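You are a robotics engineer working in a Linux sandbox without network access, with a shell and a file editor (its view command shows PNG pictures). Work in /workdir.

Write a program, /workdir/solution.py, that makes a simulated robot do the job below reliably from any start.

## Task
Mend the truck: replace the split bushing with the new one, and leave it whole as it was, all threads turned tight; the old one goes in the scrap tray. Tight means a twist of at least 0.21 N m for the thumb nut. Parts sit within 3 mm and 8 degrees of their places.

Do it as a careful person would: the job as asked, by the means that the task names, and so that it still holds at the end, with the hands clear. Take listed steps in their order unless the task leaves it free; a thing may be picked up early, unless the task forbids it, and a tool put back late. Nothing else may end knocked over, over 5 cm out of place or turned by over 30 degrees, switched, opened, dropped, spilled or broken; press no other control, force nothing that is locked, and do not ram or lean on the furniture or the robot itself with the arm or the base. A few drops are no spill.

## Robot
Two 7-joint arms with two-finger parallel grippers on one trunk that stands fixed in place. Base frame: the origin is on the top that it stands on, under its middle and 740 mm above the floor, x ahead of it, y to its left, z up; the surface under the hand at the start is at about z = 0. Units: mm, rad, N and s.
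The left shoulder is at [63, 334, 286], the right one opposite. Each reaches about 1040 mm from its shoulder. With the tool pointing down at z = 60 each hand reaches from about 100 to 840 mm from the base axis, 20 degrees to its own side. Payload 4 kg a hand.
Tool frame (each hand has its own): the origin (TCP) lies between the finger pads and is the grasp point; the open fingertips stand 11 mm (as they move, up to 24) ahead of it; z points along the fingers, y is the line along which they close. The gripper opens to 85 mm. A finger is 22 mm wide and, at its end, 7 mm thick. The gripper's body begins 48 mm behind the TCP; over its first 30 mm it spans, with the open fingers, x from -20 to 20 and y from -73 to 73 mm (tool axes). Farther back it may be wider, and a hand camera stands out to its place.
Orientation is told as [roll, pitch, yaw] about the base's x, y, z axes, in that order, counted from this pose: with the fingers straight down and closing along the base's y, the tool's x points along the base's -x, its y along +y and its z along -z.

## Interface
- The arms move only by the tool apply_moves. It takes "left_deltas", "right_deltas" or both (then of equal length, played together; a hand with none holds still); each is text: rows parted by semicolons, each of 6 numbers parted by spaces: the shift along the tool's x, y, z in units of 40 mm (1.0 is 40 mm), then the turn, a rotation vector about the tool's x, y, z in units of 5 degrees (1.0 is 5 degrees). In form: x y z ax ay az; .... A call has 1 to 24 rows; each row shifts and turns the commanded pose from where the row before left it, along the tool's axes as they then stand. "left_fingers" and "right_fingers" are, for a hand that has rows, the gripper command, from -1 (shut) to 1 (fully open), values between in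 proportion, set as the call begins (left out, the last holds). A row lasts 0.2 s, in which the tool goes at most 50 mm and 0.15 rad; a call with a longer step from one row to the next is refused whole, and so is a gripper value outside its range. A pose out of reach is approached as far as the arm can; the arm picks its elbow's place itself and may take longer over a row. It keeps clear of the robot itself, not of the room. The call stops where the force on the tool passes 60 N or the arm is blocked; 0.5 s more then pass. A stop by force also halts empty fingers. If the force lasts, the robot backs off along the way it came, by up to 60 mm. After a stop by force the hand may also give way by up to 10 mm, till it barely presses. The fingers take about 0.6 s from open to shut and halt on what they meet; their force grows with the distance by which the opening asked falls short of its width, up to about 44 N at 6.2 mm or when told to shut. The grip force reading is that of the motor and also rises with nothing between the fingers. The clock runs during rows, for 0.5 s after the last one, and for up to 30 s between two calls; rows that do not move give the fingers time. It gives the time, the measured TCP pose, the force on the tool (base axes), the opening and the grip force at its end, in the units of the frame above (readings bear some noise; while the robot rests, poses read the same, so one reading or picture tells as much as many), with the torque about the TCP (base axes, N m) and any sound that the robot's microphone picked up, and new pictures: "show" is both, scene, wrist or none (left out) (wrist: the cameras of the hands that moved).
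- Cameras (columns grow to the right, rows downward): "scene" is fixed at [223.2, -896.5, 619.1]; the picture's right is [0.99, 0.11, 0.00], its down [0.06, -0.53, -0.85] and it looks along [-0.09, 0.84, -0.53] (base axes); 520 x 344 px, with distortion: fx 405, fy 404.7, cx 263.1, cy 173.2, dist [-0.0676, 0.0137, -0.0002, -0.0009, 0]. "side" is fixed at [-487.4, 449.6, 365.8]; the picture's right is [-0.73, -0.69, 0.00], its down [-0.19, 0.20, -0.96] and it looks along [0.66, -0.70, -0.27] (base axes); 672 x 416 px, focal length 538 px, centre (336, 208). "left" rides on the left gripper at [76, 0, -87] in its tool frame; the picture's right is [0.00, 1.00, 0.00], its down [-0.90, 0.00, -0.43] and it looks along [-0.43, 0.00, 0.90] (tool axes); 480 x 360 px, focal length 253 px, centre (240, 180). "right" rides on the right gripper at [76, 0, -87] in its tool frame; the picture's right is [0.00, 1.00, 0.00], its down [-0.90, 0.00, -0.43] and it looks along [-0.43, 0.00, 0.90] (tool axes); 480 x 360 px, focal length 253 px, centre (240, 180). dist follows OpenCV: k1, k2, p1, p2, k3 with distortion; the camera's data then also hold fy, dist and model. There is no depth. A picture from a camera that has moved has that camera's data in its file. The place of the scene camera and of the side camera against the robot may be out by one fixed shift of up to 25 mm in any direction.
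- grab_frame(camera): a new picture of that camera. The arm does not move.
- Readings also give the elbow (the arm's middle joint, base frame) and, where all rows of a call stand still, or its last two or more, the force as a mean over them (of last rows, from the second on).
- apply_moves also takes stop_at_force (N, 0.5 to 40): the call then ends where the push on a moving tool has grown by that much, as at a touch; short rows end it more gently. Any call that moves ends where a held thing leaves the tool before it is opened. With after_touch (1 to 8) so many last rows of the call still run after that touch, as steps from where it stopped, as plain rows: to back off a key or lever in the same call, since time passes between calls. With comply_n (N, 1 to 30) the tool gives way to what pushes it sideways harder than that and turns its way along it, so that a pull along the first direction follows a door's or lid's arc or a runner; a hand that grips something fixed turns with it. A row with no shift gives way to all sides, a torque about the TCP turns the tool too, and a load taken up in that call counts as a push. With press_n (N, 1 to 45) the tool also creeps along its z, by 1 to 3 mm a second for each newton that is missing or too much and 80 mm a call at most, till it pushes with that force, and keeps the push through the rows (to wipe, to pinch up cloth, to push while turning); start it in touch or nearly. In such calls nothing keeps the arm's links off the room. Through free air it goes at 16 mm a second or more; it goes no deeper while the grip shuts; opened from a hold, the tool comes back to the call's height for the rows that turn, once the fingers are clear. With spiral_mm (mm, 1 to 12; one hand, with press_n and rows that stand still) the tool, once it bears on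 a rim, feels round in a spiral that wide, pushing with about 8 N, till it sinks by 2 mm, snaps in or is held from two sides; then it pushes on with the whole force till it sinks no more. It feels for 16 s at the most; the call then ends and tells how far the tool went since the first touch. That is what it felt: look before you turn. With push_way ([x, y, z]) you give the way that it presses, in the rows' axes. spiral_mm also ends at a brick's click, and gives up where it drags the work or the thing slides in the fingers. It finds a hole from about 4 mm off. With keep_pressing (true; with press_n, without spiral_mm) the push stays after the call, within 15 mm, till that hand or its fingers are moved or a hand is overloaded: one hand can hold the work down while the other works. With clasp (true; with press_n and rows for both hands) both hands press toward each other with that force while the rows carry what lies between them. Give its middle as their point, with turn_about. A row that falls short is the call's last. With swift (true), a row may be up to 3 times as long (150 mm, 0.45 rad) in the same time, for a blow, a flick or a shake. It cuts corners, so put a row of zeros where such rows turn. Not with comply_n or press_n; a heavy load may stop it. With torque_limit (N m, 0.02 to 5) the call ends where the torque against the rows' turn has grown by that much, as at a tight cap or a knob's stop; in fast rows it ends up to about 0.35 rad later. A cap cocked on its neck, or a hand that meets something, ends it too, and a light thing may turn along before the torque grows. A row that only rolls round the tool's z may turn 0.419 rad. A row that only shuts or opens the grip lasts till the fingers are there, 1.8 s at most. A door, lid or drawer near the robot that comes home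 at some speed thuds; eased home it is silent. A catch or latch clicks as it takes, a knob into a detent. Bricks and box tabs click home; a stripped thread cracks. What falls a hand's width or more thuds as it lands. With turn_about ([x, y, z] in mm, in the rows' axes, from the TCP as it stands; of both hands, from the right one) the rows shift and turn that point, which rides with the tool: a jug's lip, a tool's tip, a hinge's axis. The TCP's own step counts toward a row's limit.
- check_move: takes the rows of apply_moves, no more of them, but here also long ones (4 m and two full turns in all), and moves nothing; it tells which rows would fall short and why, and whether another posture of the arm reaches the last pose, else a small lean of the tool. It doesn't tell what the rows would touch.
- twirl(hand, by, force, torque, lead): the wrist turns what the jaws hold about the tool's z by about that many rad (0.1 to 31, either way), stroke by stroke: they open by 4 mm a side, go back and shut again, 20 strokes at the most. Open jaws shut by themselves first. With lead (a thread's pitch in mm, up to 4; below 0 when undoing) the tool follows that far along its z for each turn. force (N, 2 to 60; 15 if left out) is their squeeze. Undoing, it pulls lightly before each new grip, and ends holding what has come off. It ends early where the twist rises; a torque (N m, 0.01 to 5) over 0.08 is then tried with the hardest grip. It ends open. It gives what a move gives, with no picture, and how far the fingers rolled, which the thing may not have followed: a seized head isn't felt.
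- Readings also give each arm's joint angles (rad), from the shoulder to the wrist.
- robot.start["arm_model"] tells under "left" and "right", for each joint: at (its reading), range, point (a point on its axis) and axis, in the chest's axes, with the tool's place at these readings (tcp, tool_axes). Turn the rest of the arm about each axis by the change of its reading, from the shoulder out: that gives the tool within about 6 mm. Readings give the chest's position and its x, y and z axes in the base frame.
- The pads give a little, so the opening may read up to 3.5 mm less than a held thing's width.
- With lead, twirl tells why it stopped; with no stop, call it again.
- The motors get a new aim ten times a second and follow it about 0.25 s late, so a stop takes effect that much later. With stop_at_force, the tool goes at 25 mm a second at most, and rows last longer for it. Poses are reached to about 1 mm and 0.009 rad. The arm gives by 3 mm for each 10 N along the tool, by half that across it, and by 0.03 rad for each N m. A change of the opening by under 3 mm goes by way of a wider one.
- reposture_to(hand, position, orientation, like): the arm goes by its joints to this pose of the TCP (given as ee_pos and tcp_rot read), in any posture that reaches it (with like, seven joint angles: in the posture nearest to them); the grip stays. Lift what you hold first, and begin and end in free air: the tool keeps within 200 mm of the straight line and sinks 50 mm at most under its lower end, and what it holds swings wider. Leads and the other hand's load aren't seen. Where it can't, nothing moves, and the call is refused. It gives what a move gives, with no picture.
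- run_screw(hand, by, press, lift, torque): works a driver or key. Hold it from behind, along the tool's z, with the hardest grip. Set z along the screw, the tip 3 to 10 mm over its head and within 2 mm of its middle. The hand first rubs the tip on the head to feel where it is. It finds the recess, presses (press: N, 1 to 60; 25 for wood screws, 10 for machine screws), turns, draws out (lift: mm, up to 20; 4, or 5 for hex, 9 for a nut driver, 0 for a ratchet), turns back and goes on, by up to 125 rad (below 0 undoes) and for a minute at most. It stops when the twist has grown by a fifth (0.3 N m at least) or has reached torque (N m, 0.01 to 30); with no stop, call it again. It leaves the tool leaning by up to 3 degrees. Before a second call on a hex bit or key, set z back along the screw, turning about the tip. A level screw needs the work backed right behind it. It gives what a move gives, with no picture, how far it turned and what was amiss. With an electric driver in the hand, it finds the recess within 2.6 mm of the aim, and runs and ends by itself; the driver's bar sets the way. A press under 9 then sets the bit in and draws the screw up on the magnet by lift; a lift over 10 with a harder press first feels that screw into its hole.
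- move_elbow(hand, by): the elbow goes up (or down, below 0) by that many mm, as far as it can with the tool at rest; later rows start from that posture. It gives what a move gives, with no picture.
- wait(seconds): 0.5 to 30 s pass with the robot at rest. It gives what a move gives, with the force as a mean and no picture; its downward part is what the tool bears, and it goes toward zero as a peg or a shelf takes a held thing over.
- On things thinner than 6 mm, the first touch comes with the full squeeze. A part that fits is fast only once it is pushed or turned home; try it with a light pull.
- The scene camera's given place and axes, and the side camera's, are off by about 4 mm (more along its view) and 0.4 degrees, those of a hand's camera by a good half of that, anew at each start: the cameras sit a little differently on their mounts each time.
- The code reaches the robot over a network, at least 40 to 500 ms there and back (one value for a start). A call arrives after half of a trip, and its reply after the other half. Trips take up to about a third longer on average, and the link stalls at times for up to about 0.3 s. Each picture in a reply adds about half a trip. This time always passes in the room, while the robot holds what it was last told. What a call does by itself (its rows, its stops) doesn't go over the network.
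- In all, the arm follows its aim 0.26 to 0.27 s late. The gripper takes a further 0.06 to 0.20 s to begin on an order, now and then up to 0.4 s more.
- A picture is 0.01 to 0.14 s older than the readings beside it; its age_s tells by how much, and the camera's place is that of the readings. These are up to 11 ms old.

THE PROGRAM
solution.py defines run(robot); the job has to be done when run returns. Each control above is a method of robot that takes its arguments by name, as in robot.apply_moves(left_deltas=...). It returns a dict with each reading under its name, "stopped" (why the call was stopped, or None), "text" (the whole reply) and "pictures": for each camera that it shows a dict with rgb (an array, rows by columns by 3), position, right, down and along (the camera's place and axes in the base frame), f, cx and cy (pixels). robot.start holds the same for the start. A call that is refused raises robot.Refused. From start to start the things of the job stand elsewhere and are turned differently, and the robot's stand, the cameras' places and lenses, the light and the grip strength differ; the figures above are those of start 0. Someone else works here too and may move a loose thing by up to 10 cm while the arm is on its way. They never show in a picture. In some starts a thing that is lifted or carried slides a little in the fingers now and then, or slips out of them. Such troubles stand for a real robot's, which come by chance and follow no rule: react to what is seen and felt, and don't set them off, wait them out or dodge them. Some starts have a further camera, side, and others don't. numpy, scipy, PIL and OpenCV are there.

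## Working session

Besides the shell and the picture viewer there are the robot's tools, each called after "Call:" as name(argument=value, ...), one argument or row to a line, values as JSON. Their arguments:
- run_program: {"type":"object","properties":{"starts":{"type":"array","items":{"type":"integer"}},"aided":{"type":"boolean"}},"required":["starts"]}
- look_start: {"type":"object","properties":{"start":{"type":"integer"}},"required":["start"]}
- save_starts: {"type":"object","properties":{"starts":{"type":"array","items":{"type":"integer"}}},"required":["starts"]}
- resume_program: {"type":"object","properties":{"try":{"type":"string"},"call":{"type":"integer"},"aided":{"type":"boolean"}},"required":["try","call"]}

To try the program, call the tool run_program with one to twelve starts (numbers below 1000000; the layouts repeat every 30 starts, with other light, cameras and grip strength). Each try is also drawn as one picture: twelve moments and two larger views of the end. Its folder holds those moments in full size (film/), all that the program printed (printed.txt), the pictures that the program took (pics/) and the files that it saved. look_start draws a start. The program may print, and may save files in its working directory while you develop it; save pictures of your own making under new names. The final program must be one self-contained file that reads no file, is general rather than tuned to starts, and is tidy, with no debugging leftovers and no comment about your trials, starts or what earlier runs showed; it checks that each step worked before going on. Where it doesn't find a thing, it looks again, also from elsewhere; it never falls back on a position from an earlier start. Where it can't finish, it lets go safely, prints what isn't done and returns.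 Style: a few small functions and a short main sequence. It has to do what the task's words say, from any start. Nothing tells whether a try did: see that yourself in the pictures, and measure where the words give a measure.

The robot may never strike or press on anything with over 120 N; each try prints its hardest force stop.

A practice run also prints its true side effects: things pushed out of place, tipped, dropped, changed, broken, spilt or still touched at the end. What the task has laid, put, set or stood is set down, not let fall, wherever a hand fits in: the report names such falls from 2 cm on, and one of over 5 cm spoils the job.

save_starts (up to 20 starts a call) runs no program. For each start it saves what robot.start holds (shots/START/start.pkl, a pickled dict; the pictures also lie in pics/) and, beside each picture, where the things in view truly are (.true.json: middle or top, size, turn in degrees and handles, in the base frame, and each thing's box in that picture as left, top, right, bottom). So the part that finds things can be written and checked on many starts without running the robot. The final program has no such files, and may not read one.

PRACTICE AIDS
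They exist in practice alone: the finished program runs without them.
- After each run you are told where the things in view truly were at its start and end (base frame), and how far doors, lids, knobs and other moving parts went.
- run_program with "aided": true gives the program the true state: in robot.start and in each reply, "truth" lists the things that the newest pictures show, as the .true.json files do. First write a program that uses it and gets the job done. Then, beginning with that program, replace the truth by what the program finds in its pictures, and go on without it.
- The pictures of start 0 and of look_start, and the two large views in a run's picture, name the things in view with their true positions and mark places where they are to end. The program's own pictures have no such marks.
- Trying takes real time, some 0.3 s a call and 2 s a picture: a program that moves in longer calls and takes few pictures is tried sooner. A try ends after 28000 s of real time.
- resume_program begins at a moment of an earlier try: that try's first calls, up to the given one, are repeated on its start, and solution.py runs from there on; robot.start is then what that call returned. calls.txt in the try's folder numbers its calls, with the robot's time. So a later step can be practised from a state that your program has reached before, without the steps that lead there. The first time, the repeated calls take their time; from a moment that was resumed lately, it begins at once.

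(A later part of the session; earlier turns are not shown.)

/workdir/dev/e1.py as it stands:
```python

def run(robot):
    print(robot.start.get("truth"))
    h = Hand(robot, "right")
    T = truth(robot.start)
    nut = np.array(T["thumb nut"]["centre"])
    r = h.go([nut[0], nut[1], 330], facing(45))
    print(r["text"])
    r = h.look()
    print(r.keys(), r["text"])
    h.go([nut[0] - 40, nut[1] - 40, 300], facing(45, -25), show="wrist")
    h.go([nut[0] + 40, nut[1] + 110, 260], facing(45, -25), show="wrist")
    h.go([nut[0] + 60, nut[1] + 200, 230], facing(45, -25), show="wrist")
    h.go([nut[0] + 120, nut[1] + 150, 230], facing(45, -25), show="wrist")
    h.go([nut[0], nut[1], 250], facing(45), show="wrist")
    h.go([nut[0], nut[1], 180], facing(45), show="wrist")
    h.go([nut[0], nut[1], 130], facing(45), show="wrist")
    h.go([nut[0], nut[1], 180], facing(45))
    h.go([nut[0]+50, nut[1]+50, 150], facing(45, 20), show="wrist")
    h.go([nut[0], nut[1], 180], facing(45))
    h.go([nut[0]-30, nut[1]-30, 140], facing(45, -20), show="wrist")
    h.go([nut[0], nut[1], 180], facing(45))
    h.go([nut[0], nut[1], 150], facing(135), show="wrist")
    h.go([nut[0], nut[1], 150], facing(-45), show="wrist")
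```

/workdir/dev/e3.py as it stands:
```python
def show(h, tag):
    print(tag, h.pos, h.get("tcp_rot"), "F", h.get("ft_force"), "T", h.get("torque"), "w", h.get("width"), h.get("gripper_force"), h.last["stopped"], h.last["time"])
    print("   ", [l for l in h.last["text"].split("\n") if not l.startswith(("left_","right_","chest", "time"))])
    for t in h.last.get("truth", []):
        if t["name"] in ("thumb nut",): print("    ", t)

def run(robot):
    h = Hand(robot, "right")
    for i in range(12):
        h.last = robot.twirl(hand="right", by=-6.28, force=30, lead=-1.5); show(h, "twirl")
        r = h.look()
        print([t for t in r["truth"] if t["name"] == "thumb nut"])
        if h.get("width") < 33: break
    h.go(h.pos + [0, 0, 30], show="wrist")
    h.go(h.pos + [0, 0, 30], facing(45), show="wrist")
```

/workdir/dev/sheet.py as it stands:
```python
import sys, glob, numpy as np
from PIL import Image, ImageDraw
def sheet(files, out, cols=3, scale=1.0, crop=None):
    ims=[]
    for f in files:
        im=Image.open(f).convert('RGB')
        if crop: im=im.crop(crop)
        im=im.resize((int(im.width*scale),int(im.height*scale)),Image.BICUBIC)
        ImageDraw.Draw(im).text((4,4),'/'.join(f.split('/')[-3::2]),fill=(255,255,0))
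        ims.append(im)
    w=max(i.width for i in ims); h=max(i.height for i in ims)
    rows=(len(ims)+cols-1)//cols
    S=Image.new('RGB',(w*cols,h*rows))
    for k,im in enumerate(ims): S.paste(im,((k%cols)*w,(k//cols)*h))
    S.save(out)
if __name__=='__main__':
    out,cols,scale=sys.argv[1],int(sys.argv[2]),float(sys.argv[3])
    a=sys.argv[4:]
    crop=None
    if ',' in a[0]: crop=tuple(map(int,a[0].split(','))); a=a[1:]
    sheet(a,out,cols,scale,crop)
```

View /workdir/viz/s.png

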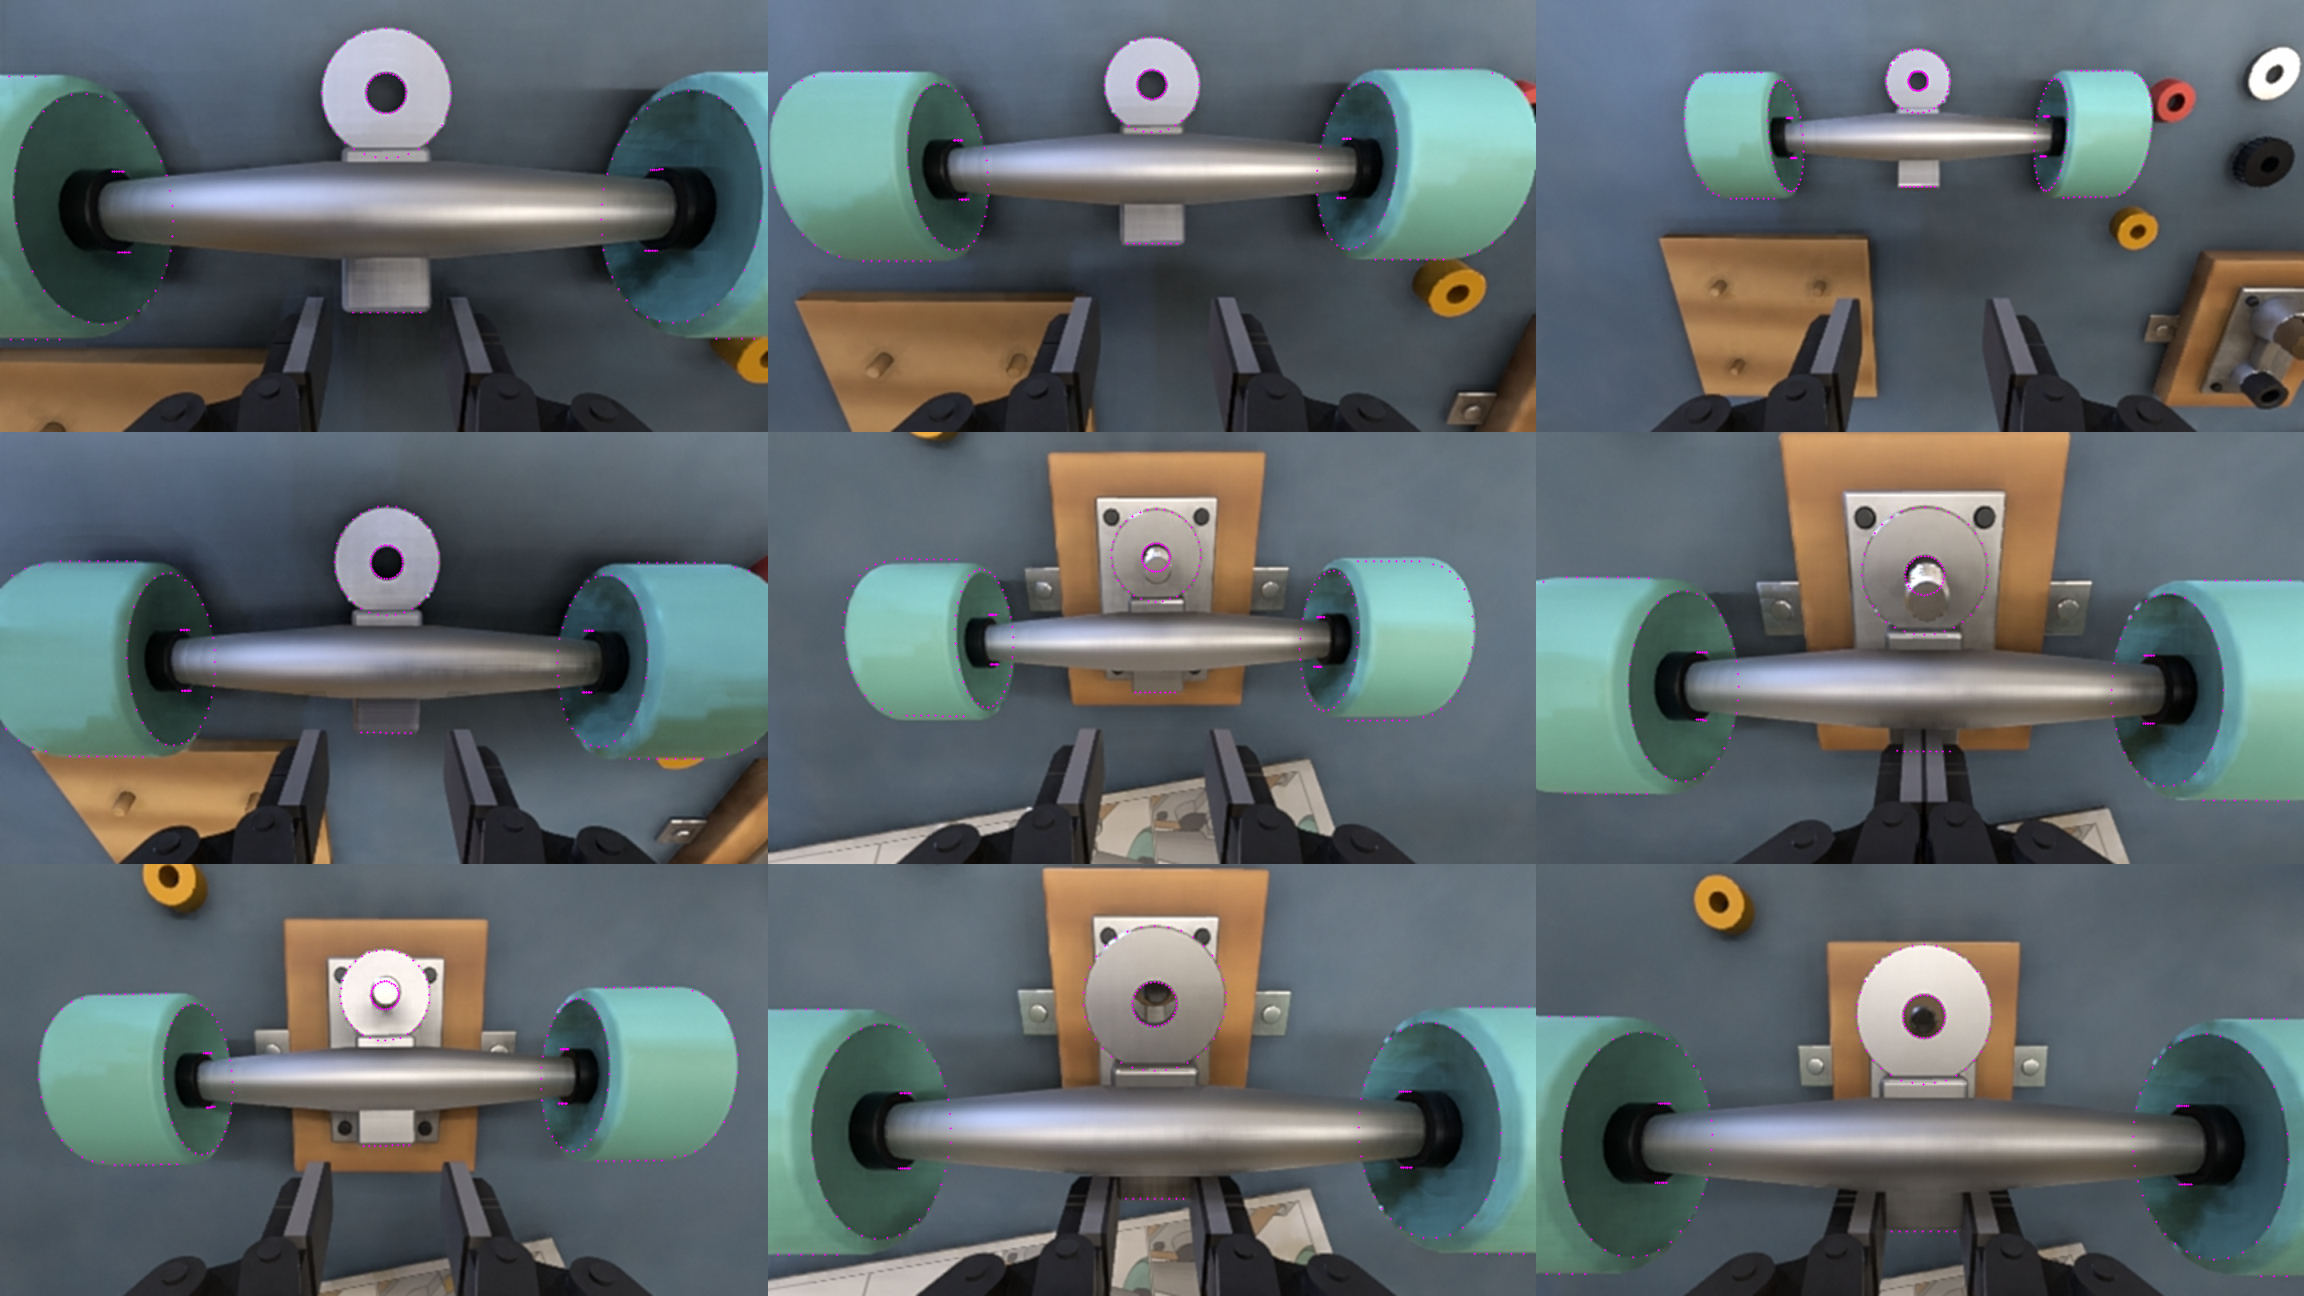

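```bash
cd /workdir && python3 dev/sheet.py viz/s.png 4 0.9 $(for r in 30 35 51 52; do ls runs/012_start$r/pics/*_{left,right}.png | sort | head -4; done)
```

```text
(no output)
```

View /workdir/viz/s.png

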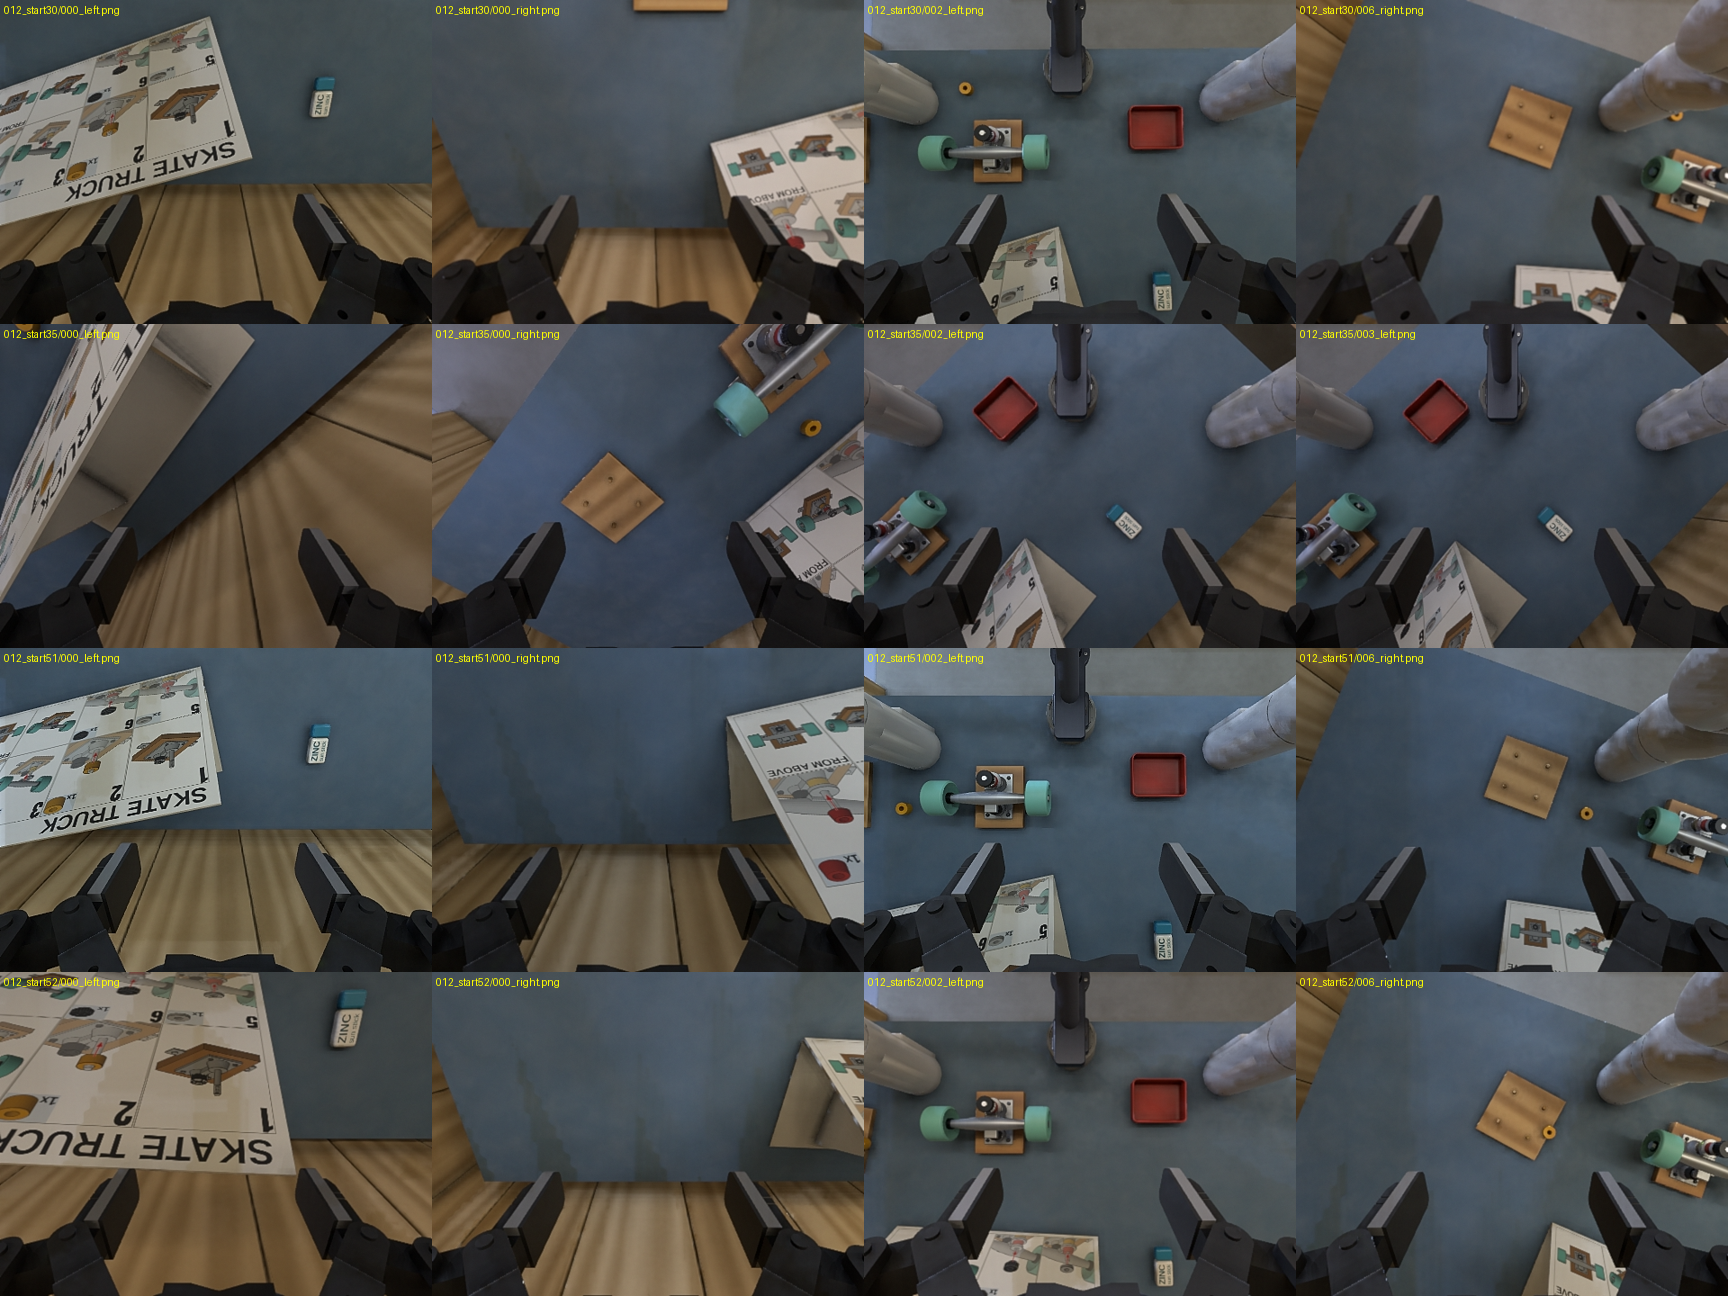

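```bash
cd /workdir && ls runs/00[4-9]*/pics/*left.png runs/012*/pics/000_left.png | head -30; python3 - <<'E'
from PIL import Image
a=Image.open('runs/012_start51/pics/000_left.png').rotate(180).resize((1440,1080),Image.BICUBIC)
a.save('viz/s.png')
E
ls viz
```

```text
runs/004_start6/pics/000_left.png
runs/005_start23/pics/000_left.png
runs/008_start23/pics/000_left.png
runs/012_start30/pics/000_left.png
runs/012_start35/pics/000_left.png
runs/012_start51/pics/000_left.png
runs/012_start52/pics/000_left.png
a.png
b.png
s.png
scene0.png
scene15.png
side0.png
side15.png
t.png
```

View /workdir/viz/s.png

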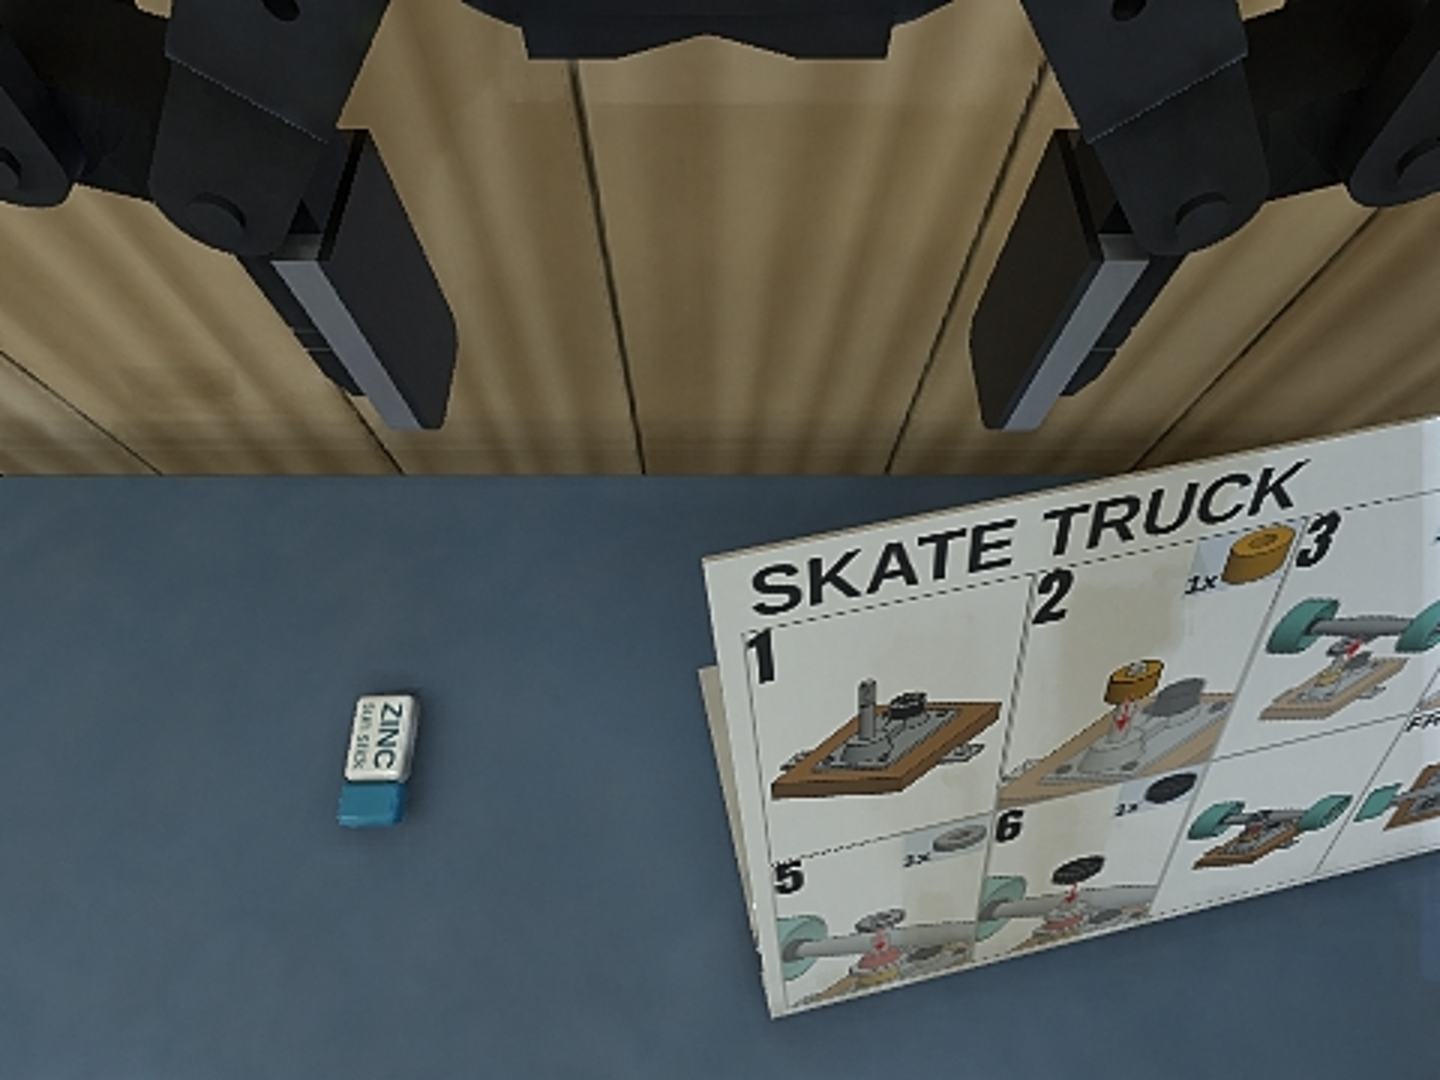

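```bash
cd /workdir && cat dev/e1.py dev/e2.py dev/e3.py dev/e4.py | grep -n -i twirl; grep -l twirl runs/*/calls.txt; for r in runs/004_start6 runs/005_start23 runs/006_start23; do echo == $r; grep -n -i -A3 twirl $r/calls.txt | head -20; done; cut -c1-330 runs/004_start6/printed.txt | grep -v truth | tail -40
```

```text
60:    h.last = robot.twirl(hand="right", by=-3.0, force=30, lead=-1.5); show(h, "twirl")
72:        h.last = robot.twirl(hand="right", by=-6.28, force=30, lead=-1.5); show(h, "twirl")
runs/005_start23/calls.txt
runs/006_start23/calls.txt
runs/007_start23/calls.txt
== runs/004_start6
== runs/005_start23
55:55 85.7 s twirl
56-56 85.8 s grab_frame
== runs/006_start23
55:55 83.7 s twirl
56:56 112.6 s twirl
57-57 112.7 s grab_frame
58:58 151.1 s twirl
59-59 151.2 s grab_frame
60:60 189.1 s twirl
61-61 189.2 s grab_frame
62:62 227.1 s twirl
63-63 227.2 s grab_frame
64:64 265.4 s twirl
65-65 265.5 s grab_frame
66:66 301.4 s twirl
67-67 301.5 s grab_frame
68-68 302.5 s apply_moves
69-69 303.6 s apply_moves
[{'name': 'new bushing', 'centre': [412.0, -555.0, 8.0], 'size': [25.0, 24.0, 15.0], 'yaw': 170.0, 'tilt': 0, 'foot_top_z': [0.0, 15.0]}, {'name': 'wheel hanger', 'centre': [293.0, -344.0, 67.0], 'size': [222.0, 83.0, 66.0], 'yaw': -45.0, 'tilt': 0, 'foot_top_z': [34.0, 99.0]}, {'name': 'cone bushing', 'centre': [276.0, -361.0, 
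go [ 276. -361.  330.] err [-0.4  1.7 -0.4] rot [ 0.29 -0.12 -0.21] F [-1.4  0.4 -0.6] T [ 0.05 -0.02 -0.02] w 85.3 q [ 0.796 -0.332  0.642  1.993  0.202  1.417 -2.564] stop None t 1.9
time: 1.9
left_ee_pos: [540.3, -56.9, 306.9]
left_tcp_rot: [0.0, 0.0, 0.0]
left_ft_force: [1.0, 0.2, -0.1]
left_torque: [0.01, 0.01, 0.01]
left_width: 85.0
left_gripper_force: 0.1
left_joint angles: [0.675, 0.812, -0.003, 0.627, 0.002, 1.703, 2.464]
left_elbow: [301.9, 141.8, 572.2]
right_ee_pos: [275.6, -359.3, 329.6]
right_tcp_rot: [-0.005, -0.002, 0.789]
right_ft_force: [-1.4, 0.4, -0.6]
right_torque: [0.05, -0.02, -0.02]
right_width: 85.3
right_gripper_force: 0.0
right_joint angles: [0.796, -0.332, 0.642, 1.993, 0.202, 1.417, -2.564]
right_elbow: [-29.2, -429.9, 683.3]
right joints allow a turn about the tool's z of: [0.698, -6.283]
chest position: [0.0, -0.0, 285.8]
chest axes: [[1.0, 0.0, 0.0], [0.0, 1.0, 0.0], [0.0, 0.0, 1.0]]
go [ 236. -401.  300.] err [-0.3 -0.2 -0.4] rot [-0.32 -0.21  0.18] F [-0.3  0.8 -0.3] T [-0.04  0.01  0.05] w 85.3 q [ 0.703 -0.824  0.787  2.217  0.255  1.243 -2.412] stop None t 4.2
go [ 316. -251.  260.] err [ 1.3 -1.1 -0.4] rot [0.13 0.59 0.28] F [-0.8 -0.3 -0.3] T [-0.01  0.    0.04] w 85.3 q [ 0.902 -0.396  0.658  2.351  0.035  0.738 -2.621] stop None t 6.2
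go [ 336. -161.  230.] err [ 1.3 -1.6  0.2] rot [-0.02  0.02 -0.29] F [-0.6  0.2 -0.5] T [ 0.01  0.02 -0.01] w 85.3 q [ 0.99  -0.154  0.536  2.363 -0.134  0.501 -2.69 ] stop None t 7.8
go [ 396. -211.  230.] err [-0.1  0.4  0.3] rot [-0.04 -0.27  0.28] F [0.4 0.3 0.3] T [ 0.04  0.04 -0.01] w 85.3 q [ 1.075 -0.045  0.962  2.272 -0.431  0.588 -2.143] stop None t 9.6
go [ 276. -361.  250.] err [-2.2  0.6  0. ] rot [ 0.17 -0.29  0.2 ] F [-0.2  0.3 -1. ] T [-0.02 -0.01  0.  ] w 85.3 q [ 0.789 -0.26   0.744  2.215  0.194  1.121 -2.506] stop None t 11.8
go [ 276. -361.  180.] err [-0.4  0.6 -0.9] rot [-0.17  0.4  -0.09] F [-0.9  0.  -0.2] T [-0.02  0.03  0.02] w 85.3 q [ 0.78  -0.059  0.899  2.374  0.07   0.813 -2.285] stop None t 13.2
go [ 276. -361.  130.] err [ 1.2 -0.6  1.7] rot [ 0.23 -0.12 -0.21] F [ 0.4 -0.3 -0.6] T [0.02 0.03 0.  ] w 85.3 q [ 0.681  0.134  0.934  2.473 -0.194  0.593 -1.944] stop None t 14.8
go [ 276. -361.  180.] err [-0.7  0.9 -1.4] rot [-0.   -0.06 -0.09] F [ 0.  -0.1 -0.5] T [-0.03 -0.03  0.  ] w 85.3 q [ 0.799 -0.07   0.918  2.382  0.075  0.803 -2.29 ] stop None t 16.3
go [ 326. -311.  150.] err [ 1.3 -0.3  1.1] rot [0.05 0.4  0.18] F [ 0.1 -0.3  0.9] T [0.02 0.03 0.  ] w 85.3 q [ 0.867  0.445  0.806  2.082 -0.098  1.021 -2.365] stop None t 17.9
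go [ 276. -361.  180.] err [-1.4 -1.1  0.7] rot [-0.23 -0.8  -0.04] F [-0.1  0.4 -0.7] T [ 0.01 -0.03  0.01] w 85.3 q [ 0.798 -0.087  0.929  2.382  0.079  0.808 -2.281] stop None t 19.6
go [ 246. -391.  140.] err [13.  12.9 17. ] rot [-0.28  8.88 -0.18] F [ 0.2 -0.6 -0.8] T [ 0.01  0.   -0.01] w 85.3 q [ 0.857 -0.216  1.243  2.529  0.04   0.611 -1.998] stop None t 21.0
go [ 276. -361.  180.] err [ 0.   0.1 -0.4] rot [ 0.52 -0.17  0.31] F [0.2 0.  0. ] T [0.04 0.01 0.01] w 85.3 q [ 0.817 -0.082  0.923  2.384  0.096  0.801 -2.325] stop None t 22.6
go [ 276. -361.  150.] err [-0.8 -1.2 -0.6] rot [-0.4  -0.4  -0.28] F [ 0.3 -0.3  0.3] T [-0.02 -0.01 -0.02] w 85.3 q [ 0.745  0.063  0.962  2.435 -0.079  0.682 -0.503] stop None t 25.9
go [ 276. -361.  150.] err [0.6 0.3 0.4] rot [-0.4  -0.17  0.09] F [-0.6 -0.4  0.3] T [-0.01 -0.01 -0.03] w 85.3 q [ 0.436  0.042  0.616  2.436 -0.044  0.663  2.569] stop None t 31.6
```

```bash
cd /workdir && cut -c1-260 runs/011_start23/printed.txt | sed -e 's/ q \[[^]]*\]//' | grep -v "^ *TRUE" | sed -n '1,95p'
```

```text
 199.6 grip   r at [ 345.8 -431.3   65.8] err [ 0.   0.  -0.1] yaw 45.1 F [-0.04 -0.22  0.28] T [0.   0.01 0.02] w 38.5 
 200.7 go     r at [ 346.6 -430.9  141. ] err [0.2 0.4 1. ] yaw 45.1 F [-0.7 -0.7  0.2] T [0.01 0.   0.  ] w 38.5 
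 203.5 go     r at [ 452.8 -672.2  132.5] err [0.58 1.15 0.47] yaw 45.6 F [ 0.3  0.  -0.3] T [0.02 0.   0.01] w 38.5 
 205.3 go     r at [ 447.2 -678.3   77.1] err [0.27 0.47 0.9 ] yaw 45.6 F [ 0.4  0.1 -0.6] T [ 0.   -0.01 -0.01] w 38.5 
 206.2 settle r at [ 447.5 -678.9   76.2] err [0.78 0.25 0.71] yaw 45.6 F [0.1 0.9 0.2] T [0.01 0.01 0.01] w 38.5 
 207.0 settle r at [ 446.2 -679.4   76.2] err [-0.07 -0.35  0.71] yaw 45.6 F [-0.5  0.2  0. ] T [-0.02  0.   -0.01] w 38.5 
 207.9 settle r at [ 447.6 -678.7   76.1] err [ 0.75 -0.15  0.61] yaw 45.6 F [ 0.  -0.3 -0.4] T [0.01 0.01 0.01] w 38.5 
 208.7 settle r at [ 447.5 -678.8   76. ] err [ 1.18 -0.19  0.43] yaw 45.6 F [-0.3 -0.8  0.5] T [-0.04  0.    0.02] w 38.5 
 211.2 go     r at [ 452.7 -673.7   42.7] err [ 0.48 -0.35  0.67] yaw 45.6 F [ 0.3  0.5 -0.4] T [0.02 0.04 0.01] w 38.5 
 212.4 grip   r at [ 452.7 -673.8   42.8] err [ 0.48 -0.45  0.77] yaw 45.6 F [-0.04 -0.17  0.41] T [0.27 0.33 0.01] w 23.5 
 213.6 go     r at [ 452.9 -673.8   72.3] err [ 0.68 -0.45  0.27] yaw 45.6 F [ 0.3  0.5 -3.9] T [ 0.05 -0.07 -0.02] w 23.5 
 215.1 go     r at [ 452.5 -674.2  150.7] err [-0.4 -0.4  0.7] yaw 45.1 F [ 0.2  0.8 -4.1] T [ 0.1  -0.07  0.02] w 23.5 
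 218.2 go     r at [ 387.9 -390.1  136.2] err [0.31 0.01 1.42] yaw 45.1 F [ 0.7 -0.1 -3.4] T [ 0.1  -0.05 -0.01] w 23.5 
 219.1 go     r at [ 385.3 -387.5  110.3] err [ 0.54 -0.22  0.52] yaw 45.1 F [ 0.3  0.3 -4.7] T [ 0.08 -0.07  0.01] w 23.5 
 221.0 down   r at [ 384.8 -388.1  106.8] err [ 0.04 -0.82  7.02] yaw 45.1 F [ 0.7 -0.2 -3. ] T [ 0.03 -0.01  0.03] w 23.5 ["stopped in row 6 (right hand): the force on the tool changed by as much as was asked; the
 221.9 nudge  r at [ 384.8 -388.1  106.8] err [0.  0.  0.7] yaw 45.1 F [-1.  -0.4 -2.9] T [ 0.   -0.09  0.  ] w 23.5 
 223.1        r at [ 384.8 -388.1  106.8] err [0.  0.  0.7] yaw 45.1 F [ 0.16  0.21 -3.23] T [ 0.05 -0.01  0.  ] w 23.5 
 224.0 nudge  r at [ 384.8 -388.1  106.6] err [0.  0.  1.2] yaw 45.0 F [-0.3  0.4  0.1] T [-0.04  0.04 -0.01] w 23.5 
 225.2        r at [ 384.8 -388.1  106.6] err [0.  0.  1.2] yaw 45.0 F [ 0.05  0.24 -0.7 ] T [-0.08  0.03 -0.01] w 23.5 
 226.0 nudge  r at [ 384.9 -388.   106.3] err [0.1 0.1 1.6] yaw 45.0 F [0.  0.2 2.3] T [-0.19  0.14 -0.01] w 23.5 
 227.3        r at [ 384.9 -388.   106.3] err [0.1 0.1 1.6] yaw 45.0 F [0.02 0.76 2.46] T [-0.19  0.16  0.02] w 23.5 
 228.1 nudge  r at [ 384.9 -388.   106.3] err [0.1 0.1 2.3] yaw 45.0 F [0.8 0.3 2.7] T [-0.21  0.15 -0.04] w 23.5 
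 229.3        r at [ 384.8 -388.   106.3] err [0.  0.1 2.3] yaw 45.0 F [0.29 0.23 2.35] T [-0.22  0.16  0.03] w 23.5 
 235.5 spiral r at [ 386.  -391.2   76.7] err [  1.2  -3.1 -27.3] yaw 46.0 F [ 0.52  0.41 -1.39] T [ 0.03 -0.16 -0.1 ] w 23.5 ['the right tool went since the first touch: [1.1, -3.0, -29.6]', 'stopped in row 3 (rig
 236.8        r at [ 386.  -391.2   76.7] err [0. 0. 0.] yaw 46.2 F [ 0.09  0.29 -3.6 ] T [ 0.04 -0.13 -0.12] w 23.5 
 238.3 grip   r at [ 386.  -391.1   76.7] err [0.  0.1 0. ] yaw 46.2 F [-0.15  0.09 -0.33] T [ 0.01  0.02 -0.01] w 36.0 
 239.6 go     r at [ 393.8 -383.3  126.3] err [0.15 0.15 0.79] yaw 45.1 F [ 0.3  0.5 -0.1] T [-0.01  0.01 -0.02] w 36.0 
 240.8 go     r at [ 347.6 -431.4  140.8] err [ 1.2 -0.1  0.8] yaw 45.2 F [-0.7  0.   0.6] T [0.03 0.01 0.  ] w 41.8 
 242.6 go     r at [ 319.8 -598.4  139.8] err [-0.6  0.8 -0.2] yaw 45.3 F [ 0.6  0.2 -0.6] T [-0.02  0.01  0.01] w 41.8 
 243.8 go     r at [ 320.5 -599.    50.1] err [0.1 0.2 0.1] yaw 45.3 F [0.  0.1 0. ] T [-0.01  0.    0.01] w 41.8 
 245.1 go     r at [ 320.6 -599.2   25. ] err [0.2 0.  0.3] yaw 45.3 F [ 0.   0.9 -1.2] T [-0.01  0.05 -0.03] w 41.8 
 246.4 grip   r at [ 320.5 -599.    24.8] err [0.1 0.2 0.1] yaw 45.3 F [-0.12  0.   -0.03] T [-0.01 -0.01 -0.05] w 24.3 
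 247.9 go     r at [ 321.4 -599.2  130.9] err [1.  0.  0.9] yaw 45.3 F [ 0.3 -0.1 -0.1] T [-0.01 -0.01  0.  ] w 24.3 
 249.6 go     r at [ 345.9 -432.2  130. ] err [-0.5 -0.9 -0. ] yaw 45.3 F [-0.3 -0.4  0.1] T [ 0.03 -0.02 -0.02] w 24.3 
 250.4 go     r at [ 345.7 -431.6  122.5] err [-0.7 -0.3 -0.2] yaw 45.3 F [-0.3 -0.3 -0.4] T [0.   0.04 0.01] w 24.3 
 251.3 settle r at [ 346.5 -431.3  122.5] err [-0.46 -0.24 -0.36] yaw 45.3 F [-0.1  0.3 -0.8] T [ 0.03 -0.04  0.03] w 24.3 
 252.1        r at [ 346.4 -431.3  122.4] err [-0.56 -0.24 -0.46] yaw 45.3 F [-0.08  0.19  0.3 ] T [ 0.02 -0.02  0.  ] w 24.3 
 254.3 down   r at [ 346.9 -430.9  118.1] err [-0.06  0.16  3.24] yaw 45.3 F [ 0.1 -1.2  0.9] T [0.02 0.01 0.02] w 24.3 ["stopped in row 8 (right hand): the force on the tool changed by as much as was asked; the co
 274.9 spiral r at [ 346.3 -430.9   88.6] err [ -0.6   0.  -29.5] yaw 46.0 F [0.06 0.37 3.81] T [0.   0.01 0.  ] w 24.3 ['the right tool went since the first touch: [-0.7, 0.4, -0.7]']
 276.1 grip   r at [ 345.6 -430.2   87.2] err [-0.7  0.7 -1.4] yaw 46.0 F [-0.09 -0.61  0.84] T [0.   0.01 0.  ] w 41.4 
 277.1 go     r at [ 346.1 -430.6  139.1] err [-0.3  0.7 -0.9] yaw 45.1 F [ 0.4 -0.4 -0.7] T [-0.01  0.    0.02] w 41.4 
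 278.8 go     r at [ 270.4 -569.1  138.6] err [-0.2  1.2 -1.4] yaw 45.2 F [-0.6 -0.3  0.2] T [0.   0.01 0.04] w 41.4 
 280.0 go     r at [ 270.1 -569.7   48.1] err [-0.5  0.6 -1.9] yaw 45.2 F [-0.2  0.1 -0.4] T [ 0.02  0.01 -0.01] w 41.4 
 280.9 settle r at [ 270.3 -569.6   50.3] err [-0.7   1.18 -1.22] yaw 45.2 F [-0.7  0.   0.2] T [ 0.01 -0.01 -0.02] w 41.4 
 281.8 settle r at [ 270.7 -570.5   50.2] err [-0.54  0.84 -1.08] yaw 45.2 F [-0.3 -0.4 -0.2] T [ 0.01  0.   -0.03] w 41.4 
 283.0 go     r at [ 270.1 -568.8   22.7] err [-0.5  1.5 -2. ] yaw 45.2 F [0.2 0.3 0.8] T [ 0.    0.01 -0.01] w 41.4 
 284.2 grip   r at [ 270.4 -569.4   23.7] err [-0.2  0.9 -1. ] yaw 45.2 F [ 0.33 -0.55  1.97] T [-0.01 -0.05  0.  ] w 26.7 
 285.5 go     r at [ 270.1 -570.   128.2] err [-0.5  0.3 -1.8] yaw 45.2 F [ 0.2 -0.6 -0.6] T [0.05 0.01 0.02] w 26.7 
 287.8 go     r at [ 347.8 -432.3  128.7] err [ 1.4 -1.  -1.3] yaw 45.1 F [-0.6 -0.2 -0.3] T [-0.01  0.01 -0.03] w 26.7 
 288.7 go     r at [ 346.9 -431.8  120.9] err [ 0.5 -0.5 -1.8] yaw 45.1 F [ 0.2  0.1 -0.4] T [0.   0.   0.01] w 26.7 
 290.4 settle r at [ 346.5 -430.7  122.4] err [ 0.5   0.2  -1.74] yaw 45.1 F [-0.6 -0.5  0.3] T [-0.02  0.    0.01] w 26.7 
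 291.2 settle r at [ 346.6 -430.8  122.4] err [ 0.68  0.58 -1.98] yaw 45.1 F [ 0.2 -0.6 -1.1] T [-0.02 -0.03 -0.02] w 26.7 
 292.0 settle r at [ 346.6 -430.8  122.4] err [ 0.84  0.98 -2.22] yaw 45.1 F [-0.5 -0.6  0.1] T [-0.01  0.    0.05] w 26.7 
 292.9 settle r at [ 345.4 -431.3  123.6] err [-0.2   0.88 -1.26] yaw 45.1 F [ 0.3 -0.9  0.4] T [ 0.   -0.02 -0.01] w 26.7 
 293.7        r at [ 346.  -432.3  123. ] err [ 0.4  -0.12 -1.86] yaw 45.1 F [ 0.07  0.02 -0.16] T [-0.03  0.02  0.  ] w 26.7 
 296.0 down   r at [ 346.7 -431.1  116.8] err [ 1.1   1.08 -0.06] yaw 45.1 F [0.9 0.  0.3] T [ 0.03 -0.01 -0.02] w 26.7 ["stopped in row 8 (right hand): the force on the tool changed by as much as was asked; the co
 305.8 spiral r at [ 346.6 -430.3   99.3] err [ -0.1   0.8 -17.5] yaw 44.9 F [1.39 1.44 3.06] T [ 0.01  0.03 -0.04] w 26.7 ['the right tool went since the first touch: [-0.1, 1.2, -0.7]', 'stopped in row 3 (right h
 307.1 grip   r at [ 346.6 -430.3   99.3] err [0. 0. 0.] yaw 44.9 F [-0.05 -0.26  0.15] T [ 0.01  0.03 -0.03] w 41.5 
 307.9 go     r at [ 347.  -430.6  140.1] err [0.6 0.7 0.1] yaw 44.9 F [ 0.6 -0.3  0.1] T [ 0.02 -0.02  0.  ] w 41.5 
 309.4 go     r at [ 298.2 -529.3  140. ] err [-1.1  0.6  0. ] yaw 44.9 F [ 0.1  0.2 -0.6] T [-0.02  0.02 -0.01] w 41.5 
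 310.6 go     r at [ 298.6 -529.1   50.1] err [-0.7  0.8  0.1] yaw 45.0 F [ 0.1  0.5 -0.2] T [0.03 0.01 0.01] w 41.5 
 311.4 settle r at [ 299.  -530.3   50.4] err [-0.86  0.24  0.48] yaw 45.0 F [-0.1  1.  -0.3] T [-0.01  0.03 -0.01] w 41.5 
 312.3 settle r at [ 299.8 -529.7   50.1] err [-0.3   0.52  0.5 ] yaw 45.0 F [-0.8 -1.   0. ] T [ 0.05  0.   -0.03] w 41.5 
 313.1 settle r at [ 299.7 -529.8   49. ] err [ 0.    0.58 -0.52] yaw 45.0 F [ 0.1 -0.2  0.4] T [0.03 0.03 0.  ] w 41.5 
 313.9 settle r at [ 299.  -530.1   50.3] err [-0.38  0.36 -0.02] yaw 45.0 F [-0.2 -0.3 -0.2] T [ 0.02 -0.02  0.04] w 41.5 
 315.0 go     r at [ 299.  -529.2   31.2] err [-0.3  0.7 -0.1] yaw 45.0 F [-0.6  0.1  0.3] T [ 0.   -0.01 -0.01] w 41.5 
 316.6 grip   r at [ 299.  -529.1   31.3] err [-0.3  0.8  0. ] yaw 45.0 F [-0.04 -0.07  0.52] T [ 0.   -0.03  0.03] w 29.7 
 317.8 go     r at [ 299.  -529.1  130.5] err [-0.3  0.8  0.5] yaw 45.0 F [-0.5  0.3 -0.5] T [ 0.    0.03 -0.04] w 29.7 
 319.9 go     r at [ 346.3 -430.9  129.6] err [-0.1  0.4 -0.4] yaw 45.0 F [-0.1 -0.5 -1.4] T [ 0.01 -0.03 -0.01] w 29.7 
 321.5 go     r at [ 346.2 -430.8  129.6] err [-0.2  0.5  0.3] yaw 45.0 F [ 0.1 -0.1  0.5] T [-0.02  0.02 -0.02] w 29.7 
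 322.3 settle r at [ 346.2 -430.8  129.6] err [-0.36  0.9   0.54] yaw 45.0 F [ 0.5  0.2 -1.4] T [0.02 0.02 0.02] w 29.7 
 323.2 settle r at [ 346.8 -431.9  129.5] err [0.08 0.2  0.68] yaw 45.0 F [-0.7  0.4 -0.4] T [ 0.   -0.02 -0.01] w 29.7 
 324.0 settle r at [ 346.  -430.8  129.2] err [-0.4   0.82  0.54] yaw 45.0 F [-0.6  0.2 -0.5] T [ 0.01  0.   -0.03] w 29.7 
 324.8 settle r at [ 346.7 -431.8  129.2] err [-0.02  0.22  0.46] yaw 45.0 F [-0.5  0.6 -0.1] T [ 0.03 -0.01  0.  ] w 29.7 
 325.7        r at [ 346.6 -431.7  129.2] err [-0.12  0.32  0.46] yaw 45.0 F [ 0.26  0.03 -0.49] T [-0.04  0.02  0.01] w 29.7 
 328.0 down   r at [ 346.8 -431.6  120.8] err [0.08 0.42 0.06] yaw 45.0 F [-0.6  0.9  0.5] T [-0.02  0.02 -0.02] w 29.7 
 345.4 spiral r at [ 347.5 -431.5  119. ] err [ 0.78  0.52 -1.74] yaw 45.4 F [-0.69 -0.38  4.32] T [0.01 0.15 0.02] w 29.7 ['the right tool went since the first touch: [0.8, -0.2, -0.2]']
 346.9 grip   r at [ 347.3 -431.6  118.9] err [-0.2 -0.1 -0.1] yaw 45.5 F [-0.06 -0.06  0.11] T [ 0.01 -0.02  0.  ] w 39.8 
 347.7 go     r at [ 350.6 -432.   117.9] err [ 4.2 -0.7 -1. ] yaw 45.0 F [-0.1  0.5 -0.2] T [-0.02  0.02 -0.01] w 39.8 
 352.7 roll   r at [ 351.1 -432.1  117.9] err [ 4.7 -0.8 -1. ] yaw -62.8 F [ 0.  -0.4  0.2] T [0.01 0.01 0.03] w 39.8 
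 354.0 grip   r at [ 348.1 -433.7  118.2] err [ 1.7 -2.4 -0.7] yaw -62.8 F [-3.83 -1.9   1.14] T [-0.08  0.12  0.04] w 30.0 
 354.8 nudge  r at [ 348.1 -433.7  118.2] err [ 1.7  -2.4   0.35] yaw -62.8 F [-5.8 -3.2  3.5] T [-0.05  0.14  0.01] w 30.0 
 358.5 roll   r at [ 348.4 -429.7  116.8] err [ 2.    1.6  -1.05] yaw 45.0 F [-6.5  3.2  1.8] T [ 0.04  0.01 -0.01] w 30.0 
 360.5 grip   r at [ 348.3 -429.7  116.8] err [ 1.9   1.6  -1.05] yaw 45.0 F [ 0.03 -0.2   0.12] T [-0.01 -0.02  0.03] w 39.3 
 364.8 roll   r at [ 351.5 -432.   116.5] err [ 5.1  -0.7  -1.35] yaw -62.6 F [ 0.1 -0.5  1. ] T [-0.02  0.   -0.03] w 39.3 
 365.8 grip   r at [ 347.6 -433.2  116.4] err [ 1.2  -1.9  -1.45] yaw -62.8 F [-4.58 -2.88  1.17] T [-0.11  0.18 -0.01] w 29.1 
 366.6 nudge  r at [ 347.6 -433.2  116.4] err [ 1.2 -1.9 -0.4] yaw -62.8 F [-5.8 -3.5  0.9] T [-0.06  0.15  0.03] w 29.1 
 371.4 roll   r at [ 347.7 -430.1  115.5] err [ 1.3  1.2 -1.3] yaw 45.1 F [-8.   3.9  2.6] T [ 0.14  0.06 -0.01] w 28.2 
 373.4 grip   r at [ 347.6 -430.   115.5] err [ 1.2  1.3 -1.3] yaw 45.1 F [-0.12 -0.03  0.14] T [ 0.01  0.   -0.01] w 40.7 
 377.4 roll   r at [ 351.1 -431.8  116. ] err [ 4.7 -0.5 -0.8] yaw -62.7 F [-0.5 -0.5 -0.6] T [ 0.03 -0.02  0.01] w 40.7 
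 378.6 grip   r at [ 347.5 -433.3  115.6] err [ 1.1 -2.  -1.2] yaw -62.9 F [-4.01 -2.34  1.1 ] T [-0.07  0.13 -0.01] w 28.4 
 379.4 nudge  r at [ 347.5 -433.3  115.6] err [ 1.1  -2.   -0.15] yaw -62.9 F [-6.  -3.8  4. ] T [-0.06  0.11 -0.03] w 28.4 
 383.2 roll   r at [ 348.1 -430.   114.6] err [ 1.7   1.3  -1.15] yaw 45.4 F [-6.9  3.5  2.6] T [ 0.04  0.11 -0.01] w 28.4 
 384.7 grip   r at [ 348.1 -430.   114.5] err [ 1.7   1.3  -1.25] yaw 45.3 F [-0.35  0.26 -0.11] T [0.01 0.01 0.  ] w 40.0 
 388.2 roll   r at [ 351.7 -432.5  115.4] err [ 5.3  -1.2  -0.35] yaw -62.6 F [-0.8  0.  -0.3] T [-0.01 -0.05  0.01] w 40.0 
```

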